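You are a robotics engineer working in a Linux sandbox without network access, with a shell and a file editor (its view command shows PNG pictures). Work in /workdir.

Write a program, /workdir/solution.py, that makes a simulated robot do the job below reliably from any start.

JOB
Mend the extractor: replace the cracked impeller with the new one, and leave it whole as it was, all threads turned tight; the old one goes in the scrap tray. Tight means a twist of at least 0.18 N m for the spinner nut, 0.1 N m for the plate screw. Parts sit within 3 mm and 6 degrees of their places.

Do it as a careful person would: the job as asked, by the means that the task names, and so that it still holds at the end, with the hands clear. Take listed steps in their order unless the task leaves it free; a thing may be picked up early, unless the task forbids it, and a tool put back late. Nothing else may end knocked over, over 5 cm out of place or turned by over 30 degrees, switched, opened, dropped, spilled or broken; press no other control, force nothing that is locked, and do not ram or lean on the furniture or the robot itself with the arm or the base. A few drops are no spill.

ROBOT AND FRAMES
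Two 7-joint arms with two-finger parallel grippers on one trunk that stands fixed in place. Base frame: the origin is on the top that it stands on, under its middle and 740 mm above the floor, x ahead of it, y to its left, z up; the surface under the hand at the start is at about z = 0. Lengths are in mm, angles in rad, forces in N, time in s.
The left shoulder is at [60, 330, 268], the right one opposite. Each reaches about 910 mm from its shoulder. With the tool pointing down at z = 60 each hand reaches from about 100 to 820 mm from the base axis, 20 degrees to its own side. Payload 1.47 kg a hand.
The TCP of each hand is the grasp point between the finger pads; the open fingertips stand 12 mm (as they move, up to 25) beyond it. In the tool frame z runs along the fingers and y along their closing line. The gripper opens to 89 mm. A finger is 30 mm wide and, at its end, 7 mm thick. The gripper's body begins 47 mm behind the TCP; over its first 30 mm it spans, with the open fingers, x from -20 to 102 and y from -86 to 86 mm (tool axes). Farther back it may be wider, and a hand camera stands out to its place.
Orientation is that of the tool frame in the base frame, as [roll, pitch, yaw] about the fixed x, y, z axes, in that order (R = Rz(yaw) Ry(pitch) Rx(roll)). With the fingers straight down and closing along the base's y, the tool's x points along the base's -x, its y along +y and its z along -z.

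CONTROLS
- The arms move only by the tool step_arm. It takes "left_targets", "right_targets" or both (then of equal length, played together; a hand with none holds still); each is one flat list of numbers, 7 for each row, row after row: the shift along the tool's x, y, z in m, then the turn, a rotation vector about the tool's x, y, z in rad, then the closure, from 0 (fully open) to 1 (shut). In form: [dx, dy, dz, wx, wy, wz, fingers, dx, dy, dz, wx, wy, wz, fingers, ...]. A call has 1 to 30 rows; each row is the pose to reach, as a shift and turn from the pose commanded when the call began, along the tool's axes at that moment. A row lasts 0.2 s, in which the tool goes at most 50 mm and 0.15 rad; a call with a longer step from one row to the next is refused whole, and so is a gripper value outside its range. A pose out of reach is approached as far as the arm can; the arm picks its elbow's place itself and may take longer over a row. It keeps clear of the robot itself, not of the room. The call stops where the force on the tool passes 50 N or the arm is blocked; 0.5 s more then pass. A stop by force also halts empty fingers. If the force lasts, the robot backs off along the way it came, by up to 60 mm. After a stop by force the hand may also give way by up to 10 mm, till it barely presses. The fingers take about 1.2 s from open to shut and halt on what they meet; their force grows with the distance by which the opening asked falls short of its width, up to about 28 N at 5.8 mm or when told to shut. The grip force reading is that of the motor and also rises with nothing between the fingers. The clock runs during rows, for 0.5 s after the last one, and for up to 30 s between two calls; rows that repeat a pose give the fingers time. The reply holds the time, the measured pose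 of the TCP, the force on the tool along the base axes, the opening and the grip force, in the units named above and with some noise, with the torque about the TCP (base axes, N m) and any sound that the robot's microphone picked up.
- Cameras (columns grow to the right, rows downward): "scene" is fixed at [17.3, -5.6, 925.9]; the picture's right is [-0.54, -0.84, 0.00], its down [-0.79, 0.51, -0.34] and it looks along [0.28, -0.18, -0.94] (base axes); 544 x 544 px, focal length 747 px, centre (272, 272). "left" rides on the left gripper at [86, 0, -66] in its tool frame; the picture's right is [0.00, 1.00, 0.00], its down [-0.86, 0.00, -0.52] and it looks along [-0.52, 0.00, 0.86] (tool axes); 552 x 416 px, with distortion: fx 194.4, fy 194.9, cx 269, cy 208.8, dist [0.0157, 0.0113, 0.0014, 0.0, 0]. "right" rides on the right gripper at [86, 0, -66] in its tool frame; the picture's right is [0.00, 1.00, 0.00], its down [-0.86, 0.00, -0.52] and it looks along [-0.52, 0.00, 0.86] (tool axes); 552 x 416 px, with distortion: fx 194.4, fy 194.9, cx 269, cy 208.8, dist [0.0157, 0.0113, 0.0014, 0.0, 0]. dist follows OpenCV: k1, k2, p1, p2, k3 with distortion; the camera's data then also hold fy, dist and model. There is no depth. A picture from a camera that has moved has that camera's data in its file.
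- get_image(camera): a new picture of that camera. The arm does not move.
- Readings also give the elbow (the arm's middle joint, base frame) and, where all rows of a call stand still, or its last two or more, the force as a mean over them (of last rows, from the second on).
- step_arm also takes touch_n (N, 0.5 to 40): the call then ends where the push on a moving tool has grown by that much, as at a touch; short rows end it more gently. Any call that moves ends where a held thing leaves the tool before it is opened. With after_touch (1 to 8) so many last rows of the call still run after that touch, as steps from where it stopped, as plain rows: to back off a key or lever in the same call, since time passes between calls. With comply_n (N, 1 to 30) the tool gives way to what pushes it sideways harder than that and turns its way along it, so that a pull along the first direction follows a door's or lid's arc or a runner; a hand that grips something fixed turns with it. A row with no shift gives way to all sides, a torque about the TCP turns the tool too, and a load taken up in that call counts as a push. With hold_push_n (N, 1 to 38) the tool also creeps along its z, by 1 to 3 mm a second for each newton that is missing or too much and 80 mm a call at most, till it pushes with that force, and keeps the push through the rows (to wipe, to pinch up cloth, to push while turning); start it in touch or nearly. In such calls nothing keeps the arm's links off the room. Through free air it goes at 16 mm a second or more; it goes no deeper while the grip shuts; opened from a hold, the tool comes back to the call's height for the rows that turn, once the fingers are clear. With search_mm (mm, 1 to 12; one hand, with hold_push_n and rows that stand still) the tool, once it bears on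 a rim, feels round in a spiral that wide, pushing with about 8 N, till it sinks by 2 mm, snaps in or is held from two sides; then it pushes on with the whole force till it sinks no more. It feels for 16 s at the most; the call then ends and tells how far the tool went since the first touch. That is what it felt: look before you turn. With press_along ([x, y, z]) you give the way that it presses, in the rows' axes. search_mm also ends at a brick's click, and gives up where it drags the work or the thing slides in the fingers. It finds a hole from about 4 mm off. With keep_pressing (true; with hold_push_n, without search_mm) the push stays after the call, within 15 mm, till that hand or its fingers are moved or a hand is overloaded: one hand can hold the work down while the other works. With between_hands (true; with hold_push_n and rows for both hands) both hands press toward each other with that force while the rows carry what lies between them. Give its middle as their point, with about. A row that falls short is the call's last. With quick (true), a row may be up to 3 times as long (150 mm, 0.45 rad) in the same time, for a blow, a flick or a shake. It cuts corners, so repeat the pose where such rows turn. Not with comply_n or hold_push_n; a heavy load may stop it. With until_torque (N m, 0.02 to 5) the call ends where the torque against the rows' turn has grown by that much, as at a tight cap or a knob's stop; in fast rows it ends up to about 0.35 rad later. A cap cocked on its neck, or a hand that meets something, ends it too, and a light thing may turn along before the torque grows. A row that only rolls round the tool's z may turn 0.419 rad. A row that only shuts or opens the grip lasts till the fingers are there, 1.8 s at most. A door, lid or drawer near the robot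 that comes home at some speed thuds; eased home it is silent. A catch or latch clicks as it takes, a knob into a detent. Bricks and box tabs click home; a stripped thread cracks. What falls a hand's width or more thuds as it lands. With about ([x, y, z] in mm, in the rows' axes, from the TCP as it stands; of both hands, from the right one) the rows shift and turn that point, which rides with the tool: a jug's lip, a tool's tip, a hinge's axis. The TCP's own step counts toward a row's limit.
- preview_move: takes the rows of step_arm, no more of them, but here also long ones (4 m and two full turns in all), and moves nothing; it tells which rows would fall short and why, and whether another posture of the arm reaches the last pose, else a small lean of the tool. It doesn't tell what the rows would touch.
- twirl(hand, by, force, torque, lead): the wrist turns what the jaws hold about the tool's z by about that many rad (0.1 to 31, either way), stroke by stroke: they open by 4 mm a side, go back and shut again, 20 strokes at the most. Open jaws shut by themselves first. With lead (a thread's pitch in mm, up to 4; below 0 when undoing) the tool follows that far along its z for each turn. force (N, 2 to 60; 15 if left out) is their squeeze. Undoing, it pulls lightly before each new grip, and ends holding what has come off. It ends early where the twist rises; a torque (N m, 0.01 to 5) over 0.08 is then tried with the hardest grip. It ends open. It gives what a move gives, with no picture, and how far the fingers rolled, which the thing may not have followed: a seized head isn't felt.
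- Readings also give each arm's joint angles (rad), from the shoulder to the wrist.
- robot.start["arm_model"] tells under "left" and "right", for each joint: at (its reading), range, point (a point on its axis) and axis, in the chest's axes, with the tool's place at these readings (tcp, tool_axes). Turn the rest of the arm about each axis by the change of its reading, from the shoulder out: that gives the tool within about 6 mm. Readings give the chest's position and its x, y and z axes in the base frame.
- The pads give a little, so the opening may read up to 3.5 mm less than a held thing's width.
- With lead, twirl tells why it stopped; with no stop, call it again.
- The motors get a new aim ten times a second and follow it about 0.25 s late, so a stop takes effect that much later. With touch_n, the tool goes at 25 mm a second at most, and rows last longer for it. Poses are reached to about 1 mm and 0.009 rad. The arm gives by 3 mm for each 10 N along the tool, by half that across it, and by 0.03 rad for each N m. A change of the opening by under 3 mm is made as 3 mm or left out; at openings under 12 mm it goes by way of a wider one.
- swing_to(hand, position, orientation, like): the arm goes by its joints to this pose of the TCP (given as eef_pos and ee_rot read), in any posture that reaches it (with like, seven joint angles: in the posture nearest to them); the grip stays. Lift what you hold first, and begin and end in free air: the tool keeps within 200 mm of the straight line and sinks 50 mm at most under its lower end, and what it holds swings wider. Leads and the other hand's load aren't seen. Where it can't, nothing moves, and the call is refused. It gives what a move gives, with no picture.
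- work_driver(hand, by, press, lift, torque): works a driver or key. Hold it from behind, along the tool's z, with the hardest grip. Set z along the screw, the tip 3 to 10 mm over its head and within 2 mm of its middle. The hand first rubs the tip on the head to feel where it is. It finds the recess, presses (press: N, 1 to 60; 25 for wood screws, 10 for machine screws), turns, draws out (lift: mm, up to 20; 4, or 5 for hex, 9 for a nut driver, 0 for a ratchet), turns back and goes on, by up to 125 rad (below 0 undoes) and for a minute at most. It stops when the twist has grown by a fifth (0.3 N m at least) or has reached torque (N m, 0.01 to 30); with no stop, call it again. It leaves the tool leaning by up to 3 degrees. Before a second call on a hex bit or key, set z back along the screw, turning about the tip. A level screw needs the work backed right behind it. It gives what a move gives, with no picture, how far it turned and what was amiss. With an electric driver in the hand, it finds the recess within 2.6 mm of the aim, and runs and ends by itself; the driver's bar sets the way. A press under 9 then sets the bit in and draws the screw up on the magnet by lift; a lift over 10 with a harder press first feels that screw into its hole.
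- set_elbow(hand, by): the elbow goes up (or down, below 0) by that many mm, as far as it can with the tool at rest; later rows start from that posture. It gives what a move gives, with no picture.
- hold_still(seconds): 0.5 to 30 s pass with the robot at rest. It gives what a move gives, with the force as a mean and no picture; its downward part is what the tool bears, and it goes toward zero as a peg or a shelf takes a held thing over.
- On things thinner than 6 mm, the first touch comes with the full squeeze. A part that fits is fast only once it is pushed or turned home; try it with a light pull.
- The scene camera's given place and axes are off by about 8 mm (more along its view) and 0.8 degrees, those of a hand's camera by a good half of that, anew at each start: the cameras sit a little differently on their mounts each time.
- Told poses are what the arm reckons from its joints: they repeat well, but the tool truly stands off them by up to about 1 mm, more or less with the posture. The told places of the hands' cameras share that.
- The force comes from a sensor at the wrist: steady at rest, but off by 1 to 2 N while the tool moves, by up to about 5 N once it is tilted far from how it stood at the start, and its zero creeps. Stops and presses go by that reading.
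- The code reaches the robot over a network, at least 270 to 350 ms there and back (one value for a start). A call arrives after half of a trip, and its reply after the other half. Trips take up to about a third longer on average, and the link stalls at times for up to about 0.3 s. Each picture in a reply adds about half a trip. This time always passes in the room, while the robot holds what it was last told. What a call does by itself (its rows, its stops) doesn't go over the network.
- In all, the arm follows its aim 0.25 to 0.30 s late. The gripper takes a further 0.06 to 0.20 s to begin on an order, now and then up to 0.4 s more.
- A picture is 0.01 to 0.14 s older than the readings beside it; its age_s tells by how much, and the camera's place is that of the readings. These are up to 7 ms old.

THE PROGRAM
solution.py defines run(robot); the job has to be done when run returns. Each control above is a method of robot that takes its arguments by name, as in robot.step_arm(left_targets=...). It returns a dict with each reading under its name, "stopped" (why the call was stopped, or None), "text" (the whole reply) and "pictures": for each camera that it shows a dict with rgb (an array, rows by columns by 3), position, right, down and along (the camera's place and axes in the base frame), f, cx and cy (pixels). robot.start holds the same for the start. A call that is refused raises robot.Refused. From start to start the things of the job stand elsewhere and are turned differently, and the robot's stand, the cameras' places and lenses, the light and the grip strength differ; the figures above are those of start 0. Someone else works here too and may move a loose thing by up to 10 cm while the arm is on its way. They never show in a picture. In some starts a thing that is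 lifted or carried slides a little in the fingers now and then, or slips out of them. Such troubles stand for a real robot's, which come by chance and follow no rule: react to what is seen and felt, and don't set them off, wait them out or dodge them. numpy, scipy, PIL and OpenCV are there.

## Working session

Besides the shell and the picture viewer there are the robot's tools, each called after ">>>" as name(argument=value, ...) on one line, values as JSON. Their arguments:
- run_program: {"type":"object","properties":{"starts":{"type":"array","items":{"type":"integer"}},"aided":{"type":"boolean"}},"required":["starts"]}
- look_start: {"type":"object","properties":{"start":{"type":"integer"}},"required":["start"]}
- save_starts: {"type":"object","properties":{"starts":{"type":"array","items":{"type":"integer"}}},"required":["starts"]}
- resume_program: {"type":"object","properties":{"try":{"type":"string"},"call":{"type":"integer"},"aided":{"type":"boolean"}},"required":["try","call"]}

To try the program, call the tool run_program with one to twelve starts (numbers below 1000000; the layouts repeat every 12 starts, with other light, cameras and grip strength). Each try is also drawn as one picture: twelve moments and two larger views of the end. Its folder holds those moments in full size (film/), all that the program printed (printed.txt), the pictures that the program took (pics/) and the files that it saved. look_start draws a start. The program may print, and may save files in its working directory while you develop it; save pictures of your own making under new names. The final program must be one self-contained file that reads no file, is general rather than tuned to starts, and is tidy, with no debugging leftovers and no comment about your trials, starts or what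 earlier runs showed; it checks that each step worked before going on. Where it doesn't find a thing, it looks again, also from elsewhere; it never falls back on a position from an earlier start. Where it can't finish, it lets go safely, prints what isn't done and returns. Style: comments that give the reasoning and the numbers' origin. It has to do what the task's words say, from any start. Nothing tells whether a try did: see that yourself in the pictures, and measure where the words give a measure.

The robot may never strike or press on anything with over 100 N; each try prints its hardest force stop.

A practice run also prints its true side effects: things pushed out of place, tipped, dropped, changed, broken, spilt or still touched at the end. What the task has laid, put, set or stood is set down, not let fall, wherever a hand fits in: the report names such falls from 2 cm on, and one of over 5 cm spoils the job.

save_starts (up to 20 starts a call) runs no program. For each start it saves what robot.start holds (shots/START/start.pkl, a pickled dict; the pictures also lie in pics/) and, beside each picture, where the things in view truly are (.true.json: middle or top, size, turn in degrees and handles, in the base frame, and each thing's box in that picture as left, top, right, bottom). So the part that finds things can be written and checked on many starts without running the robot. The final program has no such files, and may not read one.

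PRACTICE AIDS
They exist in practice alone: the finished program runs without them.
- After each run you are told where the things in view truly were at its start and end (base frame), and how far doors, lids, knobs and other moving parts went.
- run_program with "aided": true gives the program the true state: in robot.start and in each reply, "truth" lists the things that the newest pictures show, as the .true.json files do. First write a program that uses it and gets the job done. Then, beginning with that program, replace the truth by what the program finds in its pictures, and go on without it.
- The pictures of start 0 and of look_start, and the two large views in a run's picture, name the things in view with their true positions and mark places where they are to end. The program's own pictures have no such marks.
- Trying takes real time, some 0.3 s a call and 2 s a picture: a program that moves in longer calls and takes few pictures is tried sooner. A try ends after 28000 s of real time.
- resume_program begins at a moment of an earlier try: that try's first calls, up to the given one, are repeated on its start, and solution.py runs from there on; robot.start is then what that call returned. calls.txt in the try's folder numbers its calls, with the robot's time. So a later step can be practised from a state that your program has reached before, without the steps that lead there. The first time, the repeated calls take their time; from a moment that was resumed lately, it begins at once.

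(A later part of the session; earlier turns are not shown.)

```bash
cd /workdir; for s in 84 89; do awk '/^X tight/{f=1} f{print} /^X free/{if(f)exit}' runs/041_start$s/log.txt | grep -E "^X|turn_screw n1[0-9] h7|wiggle|enter_recess n2 h7" | cut -c1-120; done;  awk '/^X one out/{f=1} f{print} /^X tight/{if(f)exit}' runs/041_start84/log.txt | grep -vE "search|fit|screws" | tail -14 | cut -c1-160
```

```text
X tight True       k0 hand 155 tip 78.2 fan [237.0, -174.0] -102 screw [207.0, -230.0, 51.0] rel 349 tilt 0
  #144 t259 r enter_recess n2 h7 (208.0 -228.1 229.5 y-100.8 l0.3,0.6) F[-1.1  0.3  6.7] Mz-0.01 w31.6 J-76/29/159  
  #145 t263 r turn_screw n13 h7,u0.5 (208.8 -231.1 229.1 y169.3 l0.5,-0.2) F[-0.8  0.1  4.9] Mz-0.02 w31.6 J-73/-24/160 
  #149 t271 r enter_recess n2 h7 (208.5 -228.6 229.1 y-100.7 l0.4,0.5) F[-1.7 -0.5  9. ] Mz-0.02 w31.6 J-77/30/159  
  #150 t275 r turn_screw n13 h7,u0.5 (209.1 -231.3 229.9 y169.0 l0.7,-0.3) F[-1.7 -0.2  5.8] Mz-0.02 w31.6 J-72/-23/160 
  #154 t283 r enter_recess n2 h7 (208.3 -228.6 229.7 y-100.8 l0.4,0.4) F[-0.9 -0.5  6.8] Mz-0.01 w31.6 J-78/30/158  
  #155 t286 r turn_screw n13 h7,u0.5 (209.0 -231.6 230.5 y169.4 l0.4,-0.5) F[-1.3  0.5  6.4] Mz-0.01 w31.6 J-72/-23/160 
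  #159 t294 r enter_recess n2 h7 (208.8 -228.6 230.3 y-100.7 l0.4,0.3) F[-1.  -0.3  4.9] Mz0.00 w31.6 J-78/30/158  
  #160 t298 r turn_screw n13 h7,u0.5 (208.7 -231.7 231.0 y169.3 l0.3,-0.5) F[-1.4 -0.2  6.6] Mz-0.01 w31.6 J-72/-22/160 
  #164 t306 r enter_recess n2 h7 (208.4 -228.2 231.2 y-100.6 l0.4,0.5) F[-1.6 -0.3  9. ] Mz-0.01 w31.6 J-79/31/158  
  #165 t310 r turn_screw n13 h7,u0.15 (208.6 -230.8 232.0 y169.2 l0.4,-0.3) F[-1.9  0.   6.3] Mz-0.01 w31.6 J-71/-22/160
  #169 t318 r enter_recess n2 h7 (208.3 -229.0 231.8 y-100.6 l0.3,0.4) F[-1.7 -0.4  8.3] Mz-0.02 w31.6 J-79/30/158  
  #170 t322 r turn_screw n13 h7,u0.15 (208.6 -231.4 232.8 y169.2 l0.2,-0.4) F[-0.9 -0.6  6.3] Mz-0.02 w31.6 J-72/-22/160
  #174 t330 r enter_recess n2 h7 (208.3 -228.6 232.3 y-100.6 l0.3,0.5) F[-1.5 -0.6  7. ] Mz0.00 w31.6 J-79/31/158  
  #175 t334 r turn_screw n13 h7,u0.15 (208.4 -231.6 233.4 y169.1 l0.2,-0.4) F[-1.2 -0.2  6.3] Mz-0.02 w31.6 J-71/-21/160
  #179 t342 r enter_recess n2 h7 (208.7 -228.3 233.1 y-100.4 l0.4,0.5) F[-1.8 -0.2  9. ] Mz-0.01 w31.6 J-79/31/158  
  #180 t346 r turn_screw n13 h7,u0.15 (209.0 -231.2 234.1 y169.1 l0.5,-0.3) F[-1.4 -0.5  6.2] Mz-0.01 w31.6 J-71/-21/160
  #184 t354 r enter_recess n2 h7 (208.9 -228.7 233.9 y-100.4 l0.5,0.6) F[-1.4 -0.3  8.4] Mz-0.01 w31.6 J-79/31/157  
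  #185 t358 r turn_screw n13 h7,u0.15 (208.7 -231.3 234.2 y169.1 l0.3,-0.4) F[-1.2 -0.4  6. ] Mz0.00 w31.6 J-71/-21/160 
  #189 t366 r enter_recess n2 h7 (208.7 -228.6 234.1 y-100.6 l0.6,0.4) F[-0.7 -0.4  7.1] Mz0.00 w31.6 J-79/31/157  
  #190 t370 r turn_screw n13 h7,u0.15 (209.1 -231.7 234.5 y169.2 l0.4,-0.5) F[-1.4 -0.5  6.6] Mz0.00 w31.6 J-71/-21/160 
X free True        k0 hand 169 tip 76.9 fan [237.0, -175.0] -102 screw [207.0, -230.0, 57.0] rel 92 tilt 0
X tight True       k0 hand -33 tip 77.9 fan [230.0, -56.0] -110 screw [193.0, -107.0, 51.0] rel 350 tilt 0
  #132 t225 r enter_recess n2 h7 (193.4 -105.4 229.3 y-75.9 l-0.2,0.9) F[-0.8 -0.9  6.5] Mz0.00 w29.6 J-66/44/149  
  #133 t228 r turn_screw n13 h7,u0.5 (195.2 -106.3 228.8 y193.9 l1.0,0.6) F[-0.9 -0.6  6.6] Mz-0.02 w29.6 J-42/-6/152  
  #137 t236 r enter_recess n2 h7 (193.4 -105.2 229.1 y-76.0 l-0.3,0.9) F[-0.6 -0.9  6.7] Mz-0.01 w29.6 J-64/44/149  
  #138 t240 r turn_screw n13 h7,u0.5 (194.2 -106.0 229.7 y193.8 l0.8,0.5) F[-0.7 -1.2  7.8] Mz-0.02 w29.6 J-42/-7/152  
  #142 t248 r enter_recess n2 h7 (193.1 -105.6 229.7 y-76.0 l-0.3,1.0) F[-1.  -0.7  6.4] Mz-0.02 w29.6 J-64/43/149  
  #143 t252 r turn_screw n13 h7,u0.5 (194.7 -106.0 230.6 y193.7 l0.9,0.6) F[-0.6 -1.   5.7] Mz-0.02 w29.6 J-42/-8/151  
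  #147 t260 r enter_recess n2 h7 (193.2 -105.2 230.4 y-76.4 l-0.3,1.0) F[-0.5 -0.6  6.5] Mz-0.01 w29.6 J-63/43/149  
  #148 t264 r turn_screw n13 h7,u0.15 (194.7 -106.1 231.3 y193.6 l0.9,0.4) F[-0.6 -0.2  5.5] Mz-0.02 w29.6 J-43/-9/151  
  #152 t272 r enter_recess n2 h7 (193.1 -105.3 231.1 y-76.1 l-0.4,1.0) F[-1.1 -0.8  6.4] Mz-0.02 w29.6 J-62/42/149  
  #153 t276 r turn_screw n13 h7,u0.15 (194.1 -106.3 232.0 y193.6 l0.7,0.5) F[-0.5 -1.3  5.9] Mz-0.02 w29.6 J-43/-9/151  
  #157 t284 r enter_recess n2 h7 (193.4 -105.5 231.7 y-76.4 l-0.2,1.1) F[-1.8 -1.5  8.4] Mz-0.01 w29.6 J-62/42/149  
  #158 t287 r turn_screw n13 h7,u0.15 (195.0 -106.4 232.5 y193.8 l0.8,0.2) F[-1.  -1.3  7.6] Mz-0.02 w29.6 J-43/-10/151 
  #162 t296 r enter_recess n2 h7 (193.7 -105.1 232.7 y-76.0 l-0.1,0.9) F[-0.7 -1.1  6.5] Mz-0.02 w29.6 J-61/41/149  
  #163 t299 r turn_screw n13 h7,u0.15 (194.3 -106.3 233.6 y193.4 l0.8,0.4) F[-0.9 -0.9  5.8] Mz-0.02 w29.6 J-43/-10/151 
  #167 t307 r enter_recess n2 h7 (193.6 -105.0 233.3 y-76.0 l-0.3,1.2) F[-0.9 -1.2  8.1] Mz-0.02 w29.6 J-61/41/148  
  #168 t311 r turn_screw n13 h7,u0.15 (195.3 -105.4 234.1 y193.6 l1.1,0.7) F[-1.4 -0.7  7.3] Mz-0.01 w29.6 J-43/-11/151 
  #172 t320 r enter_recess n2 h7 (193.2 -105.9 233.9 y-76.1 l-0.4,0.9) F[-1.  -0.7  6.4] Mz-0.03 w29.6 J-61/41/149  
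  #173 t323 r turn_screw n13 h7,u0.15 (194.6 -105.9 234.5 y193.5 l0.8,0.7) F[-0.4 -0.2  5. ] Mz0.00 w29.6 J-43/-11/151  
  #177 t331 r enter_recess n2 h7 (193.6 -105.6 234.2 y-76.0 l-0.5,1.0) F[-1.2 -1.1  8.2] Mz-0.01 w29.6 J-60/41/149  
  #178 t335 r turn_screw n13 h7,u0.15 (194.4 -106.5 234.2 y193.6 l0.7,0.4) F[-0.7 -1.2  5.3] Mz-0.01 w29.6 J-43/-11/151 
X free True        k0 hand 194 tip 76.4 fan [231.0, -56.0] -110 screw [194.0, -107.0, 57.0] rel 123 tilt 0
  #118 t208 r lower n4 t3 (208.6 -230.2 229.5 y169.1 l0.2,0.1) F[-0.6 -0.2  0.3] Mz-0.01 w31.6 J-72/-24/160 row 4 (right hand): the force on the tool changed by
  #119 t209 r enter_recess n2 h7 (208.6 -230.6 229.5 y169.0 l0.2,-0.1) F[-0.9  0.   6.1] Mz-0.01 w31.6 J-73/-24/160  
  #120 t214 r bites n21 h9,u0.17 (207.8 -230.7 228.9 y32.0 l0.2,-0.1) F[-1.7 -0.9  8. ] Mz0.01 w31.6 J-66/4/162  
  #121 t220 r bites n21 h9,u0.15 (208.3 -229.5 228.5 y-100.3 l0.3,0.1) F[-1.  -0.2  7. ] Mz0.05 w31.6 J-77/29/159  
  #122 t222 r leave_recess n5  (207.7 -230.2 233.7 y-100.5 l0.3,0.1) F[-0.4  0.  -0.8] Mz0.00 w31.6 J-77/28/158  
  #123 t225 r turn_screw n13  (207.5 -230.9 233.9 y169.5 l0.1,-0.1) F[-0.4  0.4 -0.7] Mz0.00 w31.6 J-73/-23/159  
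  #124 t227 r lower n3 t3 (207.3 -230.7 228.7 y169.4 l-0.0,-0.2) F[-0.6  0.1  0.5] Mz0.00 w31.6 J-73/-24/160 row 3 (right hand): the force on the tool changed b
  #125 t228 r enter_recess n2 h7 (207.7 -230.6 228.7 y169.3 l0.2,-0.1) F[-1.4 -0.5  6.5] Mz0.02 w31.6 J-73/-24/160  
  #126 t229 r bites n21 h9,u0.14 (208.1 -231.2 228.6 y159.8 l0.2,-0.3) F[-0.3  0.2  0.7] Mz-0.01 w31.6 J-72/-22/161 row 3 (right hand): the torque grew by the a
  #127 t231 r tighten n2 h9 (208.8 -231.1 228.7 y159.8 l0.5,-0.3) F[-1.5 -0.5  8.5] Mz0.02 w31.6 J-72/-22/160  
  #128 t232 r bites n9 h9,u0.14 (208.1 -231.3 228.7 y155.1 l0.2,-0.3) F[-0.2  0.3  0.6] Mz0.00 w31.6 J-71/-21/161 row 4 (right hand): the torque grew by the amo
  #129 t234 r leave_recess n4  (207.8 -231.1 235.1 y155.1 l0.3,-0.4) F[-0.3  0.3 -0.8] Mz-0.01 w31.6 J-71/-21/160  
  #130 t236 r turn_screw n8  (207.5 -230.7 249.9 y155.1 l-0.1,0.0) F[-0.6  0.2 -0.7] Mz-0.01 w31.6 J-70/-19/157  
X tight True       k0 hand 155 tip 78.2 fan [237.0, -174.0] -102 screw [207.0, -230.0, 51.0] rel 349 tilt 0
```

```bash
cd /workdir; ls; wc -l src/*.py; cat build.sh; cat src/g_job.py
```

```text
build.sh
dev
lay.py
m6l.npy
m6r.npy
m_scene.png
mont.py
p.sh
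pics
runs
shots
solution.py
src
start0
t.py
tab.py
v1.png
v2.png
   98 src/a_geo.py
  289 src/b_see.py
   48 src/c_parts.py
  284 src/d_room.py
  157 src/e_arm.py
  257 src/f_hands.py
  634 src/g_job.py
 1767 total
#!/bin/bash
# build.sh final | build.sh STOP [run start step]
cd /workdir
if [ "$1" = final ]; then cat src/*.py > solution.py; else
cat src/*.py dev/wrap.py > solution.py
echo "STOP = ${1:-99}" >> solution.py
if [ -n "$2" ]; then python3 - "$2" "$3" "$4" >> solution.py <<'P'
import sys,pickle
r,s,k=map(int,sys.argv[1:4]); c,b=pickle.load(open(f'/workdir/runs/{r:03d}_start{s}/snaps.pkl','rb'))[k]
print('RESUME =',(b,k)); print('call',c,file=sys.stderr)
P
else echo "RESUME = None" >> solution.py; fi; fi
python3 -m pyflakes solution.py 2>/dev/null; python3 -c "import ast;ast.parse(open('/workdir/solution.py').read())"
# ---------------------------------------------------------------------------------- the job

STROKE_OPENING = 40.0  # the fingers between two strokes on the nut, 6 mm off it on each side


class Job(Hands):
    """The steps of the repair. Each can be tried again after it went wrong part of the way."""

    def __init__(self, robot):
        super().__init__(robot)
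        self.levels = [SCREW_IN, SCREW_IN]  # how high each screw stands
        self.turns = [0.0, 0.0]  # how far each has been undone
        self.tight = [True, True]
        self.slid = np.zeros(6)  # how far the fan was slid to make room
        self.driver_turn = 0.0

    # ------------------------------------------------------------------------------ getting to know the table

    def survey(self):
        """Finds everything from above, then calibrates both cameras on the grille."""
        views = {arm: [] for arm in self.arms}
        order = sorted(self.arms, key=lambda arm: abs(arm.aim[1]))
        for arm in order:
            arm.move(at_height(arm.aim, max(arm.aim[2], 330)))  # over the driver and the easel
        for turn in (0.0, 0.8, -0.8):
            for arm in order:
                for goal in (pose((300, 110 * arm.side), 390, 0.15 * arm.side), arm.rest):
                    if self.travel(arm, goal + [0, 0, 0, turn * arm.side, 0, 0], OPEN, alone=False):
                        views[arm].append(arm.look())
            everything = sum(views.values(), [])
            fan, score = search(everything, self.grille, self.grille.home, MAP[0, 0] / 2 + MAP[-1, -1] / 2, (330, 640))
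            self.stand.pose, votes = find_stand(everything, self.stand)
            scores = [score]
            for part in (self.new, self.tray):
                part.pose, score = search(everything, part, 0, MAP[0, 0] / 2 + MAP[-1, -1] / 2, (330, 640))
                scores.append(score)
            if min(scores) > 0.35 and votes > 0.9:
                break
        else:
            raise Trouble("the fan, the new impeller, the tray or the driver is not to be seen")
        self.housing.pose = at_height(fan, 0)
        self.room.survey(everything)
        for arm in order[::-1]:
            views[arm] += self.calibrate(arm, views[arm])
        everything = sum(views.values(), [])
        self.housing.pose = find_spout(everything, self.housing.pose)
        for part in (self.new, self.tray, self.stand):
            part.pose, _ = fit(everything, part, part.pose)
        self.room.survey(everything)

    def calibrate(self, arm, earlier):
        """Fits the camera's mounting to pictures of the grille from several sides and heights.

        The earlier pictures were taken from far to its side, and so fix the camera's turn about the tool.
        """
        views, far, seems_at, last = [], [], [], self.grille.at
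        for turn, z in ((0.0, 300), (1.7, 240), (0.6, 150), (-0.6, 150), (-1.7, 240)):
            for ahead in (0, 50, 100):  # farther out, where the mast or an arm's base is near
                goal = pose(last[:2] + [ahead, 0], z, arm.azimuth(last) + turn)
                if self.room.clearance(arm, goal, OPEN)[0] > 12 and self.travel(arm, goal):
                    views.append(arm.look())
                    if z > 200:  # closer up, a camera's error is enough to take one louvre for the next
                        at, share = seeming_pose(views[-1], self.grille, last, 25 if far else 130)
                        if share > 0.8:
                            far.append(views[-1])
                            seems_at.append(at)
                            last = at_height(at, last[2])
                    break
        share = 0
        if len(far) > 1:
            last, _ = fit(far, self.grille, last, seems_at=seems_at)
            last, share = fit(views, self.grille, last, reach=4, seems_at=[last] * len(views))
        if share < 0.8:
            raise Trouble(f"the {arm.name} camera's pictures of the grille don't agree")
        last, _ = fit(views + earlier, self.grille, last, reach=3, seems_at=[last] * len(views + earlier))
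        self.housing.pose = at_height(last, 0)
        return views

    # ------------------------------------------------------------------------------ planning

    def swings(self, arm, held, axis, heights):
        """Ranges of yaw, of three, two and one quarter turns, in which the arm can turn a load at that axis."""
        yaws = arm.azimuth(axis) + np.arange(-16, 17) * QUARTER / 8
        grip = inverse(held)
        room = np.min([self.room.clearance(arm, [compose(pose(axis, z, yaw), grip) for yaw in yaws], STROKE_OPENING,
                                           self.housing.pose) for z in heights], 0)
        for quarters in (3, 2, 1):
            worst = ndimage.minimum_filter1d(room, 8 * quarters + 1, mode="constant", cval=-np.inf)
            best = np.argmax(np.minimum(worst, 30) - 0.1 * np.abs(yaws - yaws[16]))
            if worst[best] > 12:
                yield yaws[best - 4 * quarters], yaws[best + 4 * quarters]

    def driver_choices(self):
        """Ways to grip the driver with which both screws can be turned by half a turn or more at a stroke.

        The hand leans away from its own shoulder where the stand is close to it.
        """
        found = []
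        for arm in self.arms:
            for lean in (0.0, 0.15, 0.3, 0.45):
                held = inverse(pose((0, 0), self.driver.grip_height, 0, (lean, 0)))
                swing = min(np.ptp(next(self.swings(arm, held, place(self.housing.pose, (*screw, 0)), (SCREW_IN, CARRY)), 0))
                            for screw in SCREWS)
                if swing > 3:
                    found += [(merit + 4 * swing - 40 * lean - 8 * (lean > 0), arm, tool) for tool, room, merit
                              in zip(*self.grips(arm, self.driver, self.driver.at, lean)) if room > 5]
        return best_first(found)

    def presses(self, arm, tool):
        """Poses in which the other hand can hold the spout down while this one grips the grille there."""
        found = []
        outward = self.housing.pose[3] + QUARTER
        tip = place(self.housing.pose, (SPOUT[0], SPOUT[1], SPOUT_TOP))
        for lean in (0.4, 0.55):
            for turn in (-2.2, -QUARTER, -0.95, 0.95, QUARTER, 2.2):
                corner = (7 * abs(np.sin(turn)) + 13 * abs(np.cos(turn))) * np.sin(lean)  # it touches first
                press = pose(tip, tip[2] + corner, arm.other.unwound(tip, outward + turn), lean * heading(outward))
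                press[:3] = place(press, (0, 0, finger_reach(0)))
                poses = [press, compose(press, pose((0, 0), HOVER, 0))]
                room = min(self.room.clearance(arm.other, poses, 0, self.housing.pose,
                                               (tool + [0, 0, up, 0, 0, 0], self.grille.grip_width)).min() for up in (0, 25))
                if room > 5:
                    found.append((min(room, 25) - 3 * abs(press[3] - arm.other.azimuth(tip)) - 20 * lean, press))
        return sorted(found, key=lambda way: -way[0])

    def grille_choices(self):
        """Grips on the grille that leave the other hand a way to the spout.

        Fingers that close along the spout's line are best at keeping the fan from tipping.
        """
        found, arms = [], [arm for arm in self.arms if self.can_park(arm, self.grille)]
        for rank, (arm, tool) in enumerate(self.choices(self.grille, leans=[0.0])):
            for merit, press in self.presses(arm, tool)[:1] if arm in arms else []:
                found.append((merit - 2 * rank + 15 * abs(np.cos(tool[3] - self.housing.pose[3])), arm, tool, press))
        for arm, tool, press in best_first(found):
            above = compose(press, pose((0, 0), HOVER, 0))
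            if any(self.room.routes(arm.other, arm.other.rest, above, OPEN, (tool, self.grille.grip_width))):
                yield arm, tool

    def workable(self, at):
        """Whether the grille and the screws can be reached with the fan at that pose."""
        real, self.housing.pose = self.housing.pose, at
        fine = bool(self.driver_choices()) and any(self.grille_choices())
        self.housing.pose = real
        return fine

    # ------------------------------------------------------------------------------ the fan as a whole

    def slide_fan(self, way):
        """Slides the closed fan over the table by the grille's boss."""
        def end(_):
            return at_height(self.housing.pose + way[-1], self.grille.home)

        arm = self.fetch(self.grille, lambda: self.choices(self.grille, end, (0.0, 0.2, 0.3, 0.4)))
        start = self.housing.pose
        try:
            arm.play(polyline(arm.aim + way, 5))
        finally:
            self.housing.pose = pose(arm.load_pose(), 0, start[3])
            self.slid[:2] += (self.housing.pose - start)[:2]
            self.release(arm)
        expected = self.housing.pose
        self.locate(arm, self.housing)
        self.slid[:2] += (self.housing.pose - expected)[:2]

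    def make_room(self):
        """Where the fan stands too close to the robot, slides it to the nearest spot with room to spare."""
        for _ in range(3):
            for way in self.room.slides(self.housing, 11):
                spare = 8 if len(way) > 1 else 2  # a slide ends some mm off
                ends = [self.housing.pose + way[-1] + pose(spare * heading(k * QUARTER), 0, 0) for k in range(4)]
                if not np.any(way[-1] % 20) and all(map(self.workable, ends)):
                    break
            else:
                raise Trouble("there is no room to work on the fan")
            if len(way) == 1:
                return
            self.slide_fan(way)
        raise Trouble("the fan doesn't slide to where there is room")

    def restore_fan(self):
        if np.linalg.norm(self.slid) > 12:
            way = min(self.room.slides(self.housing, 4), key=lambda way: np.linalg.norm(way[-1] + self.slid))
            if len(way) > 1:
                self.slide_fan(way)
        if np.linalg.norm(self.slid) > 30:
            raise Trouble("the fan is not back where it stood")

    # ------------------------------------------------------------------------------ the grille

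    def take_off_grille(self):
        """The catch can hold more than the fan weighs, so the other hand holds the spout down."""
        if not self.closed:
            return self.put_aside(self.grille)
        self.make_room()
        arm = self.fetch(self.grille, self.grille_choices)
        holder, start = arm.other, arm.aim
        for _, press in self.presses(arm, arm.aim)[:4]:
            above = compose(press, pose((0, 0), HOVER, 0))
            if self.travel(holder, above, 0, [press], alone=False):
                break
        else:
            raise Trouble("the other hand doesn't get to the spout")
        if not holder.move(compose(press, pose((0, 0), -6, 0)), 5, touch_n=4) or abs(holder.aim[2] - press[2]) > 5:
            raise Trouble("the other hand missed the spout")
        holder.wait(4, hold_push_n=15)
        idle = arm.push
        for _ in range(10):
            arm.rise(3, 1.5)
            if "pop" in arm.reply["text"] or (arm.pose[2] > start[2] + 5 and idle - arm.push < 3):
                self.closed = False
                break
        else:
            arm.move(start, 3)
        holder.move(above, 8)
        if self.closed:
            raise Trouble("the grille doesn't come off")
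        self.retire(holder)
        self.lift(arm)
        self.park(arm)

    def put_aside(self, part):
        """Takes a part that is free off the fan."""
        if not part.aside:
            arms = [arm for arm in self.arms if self.can_park(arm, part)]
            arm = self.fetch(part, lambda: (way for way in self.choices(part) if way[0] in arms))
            self.lift(arm, CARRY + 8)  # the screws hang out below the plate
            self.park(arm)

    def put_on_grille(self):
        arm, at = self.bring_square(self.grille)
        self.seat(arm, at, RIM + 4, 6)
        for force in (3, 3, 12, 22, 32, 38):
            if force == 3:
                self.wiggle(arm, 1.2, 0.014)
            else:
                arm.wait(8, hold_push_n=force)
            if "snap" in arm.reply["text"]:
                break
        else:
            arm.move(arm.pose, 2)
            raise Trouble("the grille doesn't snap in")
        arm.move(arm.pose, 2)
        self.closed = True
        self.release(arm)

    def bring_square(self, part):
        """Brings the plate or grille over the housing, which is measured first: they will hide it."""
        def choices():
            return self.choices(part, lambda _: at_height(self.housing.pose, part.home))

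        for arm, tool in islice(choices(), 4):
            over = compose(at_height(self.housing.pose, part.home), compose(inverse(part.at), tool))
            if self.travel(arm, pose(over, 140, arm.unwound(over, over[3])), OPEN):
                self.locate(arm, self.housing)
                break
        arm = self.fetch(part, choices)
        self.lift(arm)
        at = self.stance(arm, at_height(self.housing.pose, part.home))
        if not self.bring(arm, at):
            raise Trouble(f"there is no way to the housing with the {part.name}")
        self.check_load(arm)
        return arm, at

    # ------------------------------------------------------------------------------ threads

    def begin_strokes(self, arm, axis, heights, undo):
        """Carries the load over the axis, to the start of the widest stroke there is room for."""
        for swing in self.swings(arm, arm.held, axis, heights):
            start, end = swing if undo else swing[::-1]
            stroke = arm.carrying(line(pose(axis, heights[0], start), pose(axis, heights[0], end), turn=QUARTER))
            if self.travel(arm, arm.carrying(pose(axis, CARRY, start)), then=stroke):
                return start, end
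        raise Trouble(f"there is no room to turn the {arm.load.name}")

    def tighten(self, arm, end, step, press, torque):
        """Turns the load clockwise toward the yaw end; tells whether the twist reached that torque twice in a row.
< truncated lines 318-363 >
...ring(arm, bore(), POST_TOP + 15):
                raise Trouble("there is no way back to the stand")
            self.locate(arm, self.stand)
            if self.over(arm, bore(), POST_TOP + 15):
                break
        mouth = at_height(bore(), POST_TOP)
        mouth[:2] = self.gauge_driver(arm, BORE_MOUTH, mouth, compose(mouth, pose((0, 10), 0, 0)))[:2]
        self.seat(arm, at_height(mouth, POST_TOP - 15), POST_TOP + 4)
        # The bore is long and close, so it takes some force to set a leaning driver upright.
        for radius in (0, 2, 4):
            if radius:
                self.wiggle(arm, radius, force=6)
            if self.lower(arm, at_height(mouth, self.driver.home), 10) < 6:
                return self.release(arm)
        raise Trouble("the driver sticks in its stand")

    def turn_screws(self, undo):
        todo = [k for k in (0, 1) if (self.turns[k] < SCREW_TURNS if undo else not self.tight[k])]
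        if todo:
            arm = self.take_driver()
            for k in todo:
                if not any(self.turn_screw(arm, k, undo) for _ in range(5)):
                    raise Trouble("a plate screw doesn't " + ("come out" if undo else "go tight"))
            self.stow_driver(arm)

    def aim_driver(self, arm, k, undo):
        """Sets the driver's tip over a screw; returns the screw's axis and the yaws at which a stroke starts and ends."""
        def spot(aside=0.0):
            return place(self.housing.pose, (SCREWS[k][0], SCREWS[k][1] + aside, 0))

        for _ in range(3):
            start, end = self.begin_strokes(arm, spot(), (SCREW_IN, CARRY), undo)
            self.locate(arm, self.housing)
            if self.over(arm, spot(), CARRY):
                break
        aside = 18 * np.sign(np.sin(self.housing.pose[3] - start) + 1e-9)  # the shaft mustn't hide the screw
        axis = self.gauge_driver(arm, SCREW_HEAD, pose(spot(), self.levels[k], 0), pose(spot(aside), PLATE_TOP, start))
        arm.align(arm.carrying(pose(axis, SCREW_OUT + SCREW_RECESS + 3, start)))
        return axis, start, end

    def enter_recess(self, arm, axis, level):
        arm.tare()
        self.lower(arm, pose(axis, level, 0))
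        arm.wait(2, hold_push_n=7)
        if level + 1.5 < min(arm.load_pose()[2], SCREW_OUT):
            self.wiggle(arm, 1.0, 0.2, 4)

    def leave_recess(self, arm, axis, level):
        """Slowly, lest the tip take a free screw along."""
        arm.move(arm.carrying(pose(axis, max(arm.load_pose()[2], level) + SCREW_RECESS + 3, arm.load_yaw)), 2)

    def turn_screw(self, arm, k, undo):
        """Turns a screw free or tight; gives up where the tip's height shows that it left the recess or slid.

        Strokes of whole quarter turns keep the cross in line with its recess.
        """
        axis, start, end = self.aim_driver(arm, k, undo)
        turn, done = (end - start) / (2 * np.pi), False
        for stroke in range(int((SCREW_TURNS + 2.5) / abs(turn))):
            level = self.levels[k]
            self.enter_recess(arm, axis, level)
            if undo:  # a screw that is free may jam in its hole, and from 0.3 N m on the fan turns along
                self.tight[k] = False
                bites = arm.roll(end, 0.4, hold_push_n=7, until_torque=0.15 if level > SCREW_IN + 2 else 0.5)
            else:  # fast rows overshoot, so they are kept for where the screw is far from home
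                near = level + SCREW_PITCH * turn < SCREW_IN + 1
                bites = self.tighten(arm, end, 0.12 if near else 0.4, 9, 0.16)
            tip = arm.load_pose()[2]
            lost = stroke > 0 and abs(tip - np.clip(level + SCREW_PITCH * turn, SCREW_IN, SCREW_OUT)) > 1.5
            if not lost:
                self.levels[k] = np.clip(tip, SCREW_IN, SCREW_OUT)
                # The count of turns has to agree with the height, but a free screw rises no further.
                shown, top = (tip - SCREW_IN) / SCREW_PITCH, tip > SCREW_OUT - 1.5
                turns = self.turns[k] + (arm.load_yaw - start) / (2 * np.pi)
                self.turns[k] = np.clip(turns, shown - 0.6, np.inf if top else shown + 0.7)
                self.tight[k] = not undo and bites and tip < SCREW_IN + 1.2
                if undo and bites and top:
                    self.turns[k] = SCREW_TURNS
                done = self.turns[k] >= SCREW_TURNS if undo else self.tight[k]
            self.leave_recess(arm, axis, level)
            if lost or done or bites:
                break
            arm.roll(start, 0.4)
        arm.move(arm.carrying(pose(axis, CARRY, arm.load_yaw)), 2)
        return done

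    def nut_holds(self, arm):
        """Whether the nut is on its thread: a pull of 2 mm then takes about 5 N."""
        start = arm.pose
        arm.play([at_height(arm.aim, start[2] + up) for up in (0, 1, 2.2, 2.2, 2.2)])
        holds = arm.pose[2] < start[2] + 1.2
        if holds:
            arm.move(at_height(arm.aim, start[2]))
        return holds

    def regrip_nut(self, arm, axis, yaw):
        arm.grip(STROKE_OPENING)
        arm.held = inverse(pose((0, 0), self.nut.grip_height, 0))
        arm.move(arm.carrying(pose(axis, self.nut.seat[2], arm.load_yaw)))
        arm.roll(yaw, 0.4)
        arm.tare()
        arm.grip(0)
        if abs(arm.width - self.nut.grip_width) > 3:
            raise Trouble("the fingers lost the nut")

    def nut_swing(self, arm):
        held = inverse(pose((0, 0), self.nut.grip_height, 0))
        return next(self.swings(arm, held, self.housing.pose, (self.nut.home, CARRY)), None)

    def grip_nut(self):
        """Grips the nut on its shaft at the start of an undoing stroke; returns the arm and that stroke's yaws."""
        def choices():
            ways = best_first([(np.ptp(swing) - arm.radius(self.housing.pose) / 1000, arm, swing)
                               for arm in self.arms for swing in [self.nut_swing(arm)] if swing])
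            height = self.nut.seat[2] + self.nut.grip_height
            return [(arm, pose(self.housing.pose, height, swing[0])) for arm, swing in ways]

        arm = self.fetch(self.nut, choices)
        swing = self.nut_swing(arm)
        if swing is None:
            raise Trouble("there is no room to turn the nut")
        return arm, swing

    def take_off_nut(self):
        nut = self.nut
        if not self.nut_on:
            return self.put_aside(nut)
        arm, (start, end) = self.grip_nut()
        axis, climb = self.housing.pose, NUT_PITCH * (end - start) / (2 * np.pi)
        # The push keeps the fan from turning along while the nut breaks loose.
        arm.wait(3, hold_push_n=12)
        arm.roll(start + 0.7, 0.07, hold_push_n=12)
        arm.move(at_height(arm.aim, arm.pose[2]))
        for _ in range(int(NUT_PITCH * (NUT_TURNS + 3) / climb)):
            arm.roll(end, 0.4, climb)
            nut.seat[2] = min(nut.seat[2] + climb, nut.home + NUT_PITCH * NUT_TURNS)
            if not self.nut_holds(arm):
                self.nut_on = False
                self.lift(arm)
                return self.park(arm)
            self.regrip_nut(arm, axis, start)
        raise Trouble("the spinner nut doesn't come off")

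    def start_nut(self):
        """Brings the nut to the shaft and turns it till its thread has caught; returns as grip_nut does."""
        nut = self.nut

        def choices():
            ways = self.choices(nut, lambda _: at_height(self.housing.pose, nut.home))
            return (way for way in ways if self.nut_swing(way[0]))

        arm = self.fetch(nut, choices)
        self.lift(arm)
        for _ in range(3):
            start, end = self.begin_strokes(arm, self.housing.pose, (nut.home, CARRY), False)
            self.locate(arm, self.housing)
            if self.over(arm, self.housing.pose, CARRY):
                break
        self.check_load(arm)
        axis, nut.seat[2] = self.housing.pose, nut.home + NUT_PITCH * NUT_TURNS
        for radius in (0, 1.0, 1.8, 2.6):
            arm.align(arm.carrying(pose(axis, SHAFT_TOP + 4, start)))
            self.lower(arm, pose(axis, nut.seat[2], start))
            if radius:
                self.wiggle(arm, radius)
            arm.roll(end, 0.3, hold_push_n=4, until_torque=0.25)
            if self.nut_holds(arm):
                nut.seat[2] += NUT_PITCH * (end - start) / (2 * np.pi)
                self.nut_on = True
                return arm, self.nut_swing(arm) or (end, start)
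            arm.rise(SHAFT_TOP + 4 - arm.load_pose()[2], 3)
            arm.roll(start, 0.4)
        raise Trouble("the spinner nut doesn't catch its thread")

    def put_on_nut(self):
        nut = self.nut
        arm, (end, start) = self.grip_nut() if self.nut_on else self.start_nut()
        axis, climb = self.housing.pose, NUT_PITCH * (end - start) / (2 * np.pi)
        for _ in range(int(NUT_PITCH * (NUT_TURNS + 2) / -climb)):
            self.regrip_nut(arm, axis, start)
            near = nut.seat[2] + climb < nut.home + 0.6 * NUT_PITCH
            tight = self.tighten(arm, end, 0.1 if near else 0.4, 10, 0.22)
            nut.seat[2] = max(nut.seat[2] + NUT_PITCH * (arm.load_yaw - start) / (2 * np.pi), nut.home)
            arm.move(at_height(arm.aim, arm.pose[2]))
            if tight:
                self.release(arm)
                if nut.seat[2] < nut.home + 2 * NUT_PITCH:
                    return
                self.take_off_nut()
                raise Trouble("the spinner nut binds before it is down")
        raise Trouble("the spinner nut doesn't go tight")

    # ------------------------------------------------------------------------------ plate and impellers

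    def take_off_plate(self):
        self.turn_screws(undo=True)
        try:
            self.put_aside(self.plate)
        except Stuck:  # a screw still holds by its last turn
            self.turns = [SCREW_TURNS - 1.2] * 2
            raise

    def put_on_plate(self):
        arm, at = self.bring_square(self.plate)
        self.seat(arm, at, RIM + 4)
        self.release(arm)

    def tray_spot(self, arm):
        """The place in the tray that lies handiest for the arm, 10 mm or more from the tray's walls."""
        spots = place(self.tray.pose, [(x, y, 0) for x in (0, -18, 18) for y in (0, -8, 8)])
        return pose(min(spots, key=lambda spot: abs(arm.radius(spot) - HANDY)), TRAY_FLOOR, 0)

    def bring_round(self, part, target, end):
        """Fetches an impeller and brings it over the pose end(arm) in the tray or housing, which is then measured."""
        if not any(self.choices(part, end)):  # no one grip will do at both ends, so it is set down between the arms
            arm = self.fetch(part, lambda: self.choices(part, leans=(0.0, 0.2) if part.pose is None else (0.0, 0.2, 0.4)))
            self.lift(arm)
            self.park(arm, pose((HANDY, 0), 0, 0))
        arm = self.fetch(part, lambda: self.choices(part, end))
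        self.lift(arm)
        for _ in range(3):
            at = self.stance(arm, end(arm))
            if not self.bring(arm, at):
                raise Trouble(f"there is no way to the {target.name} with the {part.name}")
            self.locate(arm, target)
            if self.over(arm, end(arm), CARRY):
                self.check_load(arm)
                return arm, pose(end(arm), at[2], at[3])
        raise Trouble(f"the {target.name} doesn't stay in one place")

    def scrap_old(self):
        arm, at = self.bring_round(self.old, self.tray, self.tray_spot)
        arm.move(arm.carrying(at_height(at, 45)), 12)
        if self.lower(arm, at) > 6:
            raise Trouble("the old impeller doesn't go down into the tray")
        self.release(arm, TRAY_FLOOR)

    def put_in_new(self):
        arm, at = self.bring_round(self.new, self.housing, lambda _: at_height(self.housing.pose, self.new.home))
        self.seat(arm, at, RIM + 4, 4)
        self.release(arm)

    # ------------------------------------------------------------------------------ the whole

    def free_hands(self):
        """After a trouble: puts away what is held and takes both hands back to their rests."""
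        for arm in self.arms:
            arm.move(arm.pose)
        for arm in self.arms:
            part = arm.load
            if part is None:
                if arm.aim[2] < 200:
                    arm.rise(HOVER, 10)
            elif abs(arm.width - part.grip_width) > 4:
                part.pose, arm.load = arm.load_pose(), None
                arm.rise(HOVER + 20, 10)
                arm.grip(part.opening)
                self.find_fallen(arm, part)
            elif part is self.driver:
                arm.rise(max(POST_TOP + 15 - arm.load_pose()[2], 1), 3)
                self.stow_driver(arm)
            elif arm.rise(12, 2, touch_n=5):  # it is fast to the fan
                arm.move(at_height(arm.aim, arm.pose[2] - 1))
                self.nut_on |= part is self.nut
                self.closed |= part is self.grille
                self.release(arm)
            else:
                self.lift(arm)
                self.park(arm)
        for arm in sorted(self.arms, key=lambda arm: -np.hypot(*arm.aim[4:])):  # a leaning hand is the outer one
            self.retire(arm)

    def steps(self):
        return [("finding the things", self.survey),
                ("taking off the grille", self.take_off_grille),
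                ("undoing the plate screws", lambda: self.turn_screws(undo=True)),
                ("taking off the plate", self.take_off_plate),
                ("taking off the spinner nut", self.take_off_nut),
                ("putting the cracked impeller in the tray", self.scrap_old),
                ("putting in the new impeller", self.put_in_new),
                ("tightening the spinner nut", self.put_on_nut),
                ("putting on the plate", self.put_on_plate),
                ("tightening the plate screws", lambda: self.turn_screws(undo=False)),
                ("snapping on the grille", self.put_on_grille),
                ("sliding the fan back", self.restore_fan),
                ("taking the hands clear", self.free_hands)]

    def works(self, name, step):
        try:
            step()
        except (Trouble, self.arms[0].robot.Refused) as trouble:
            print(f"While {name}: {trouble}.")
            return False
        return True

    def attempt(self, name, step):
        for _ in range(4):
            if self.works(name, step):
                return True
            if not any(self.works("freeing the hands", self.free_hands) for _ in range(3)):
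                break
        return False


def run(robot):
    job = Job(robot)
    steps = job.steps()
    for done, (name, step) in enumerate(steps):
        if not job.attempt(name, step):
            print("Not done: " + "; ".join(name for name, _ in steps[done:]) + ".")
            return
    print("The new impeller is in, the extractor is whole, and the cracked impeller is in the tray.")
```

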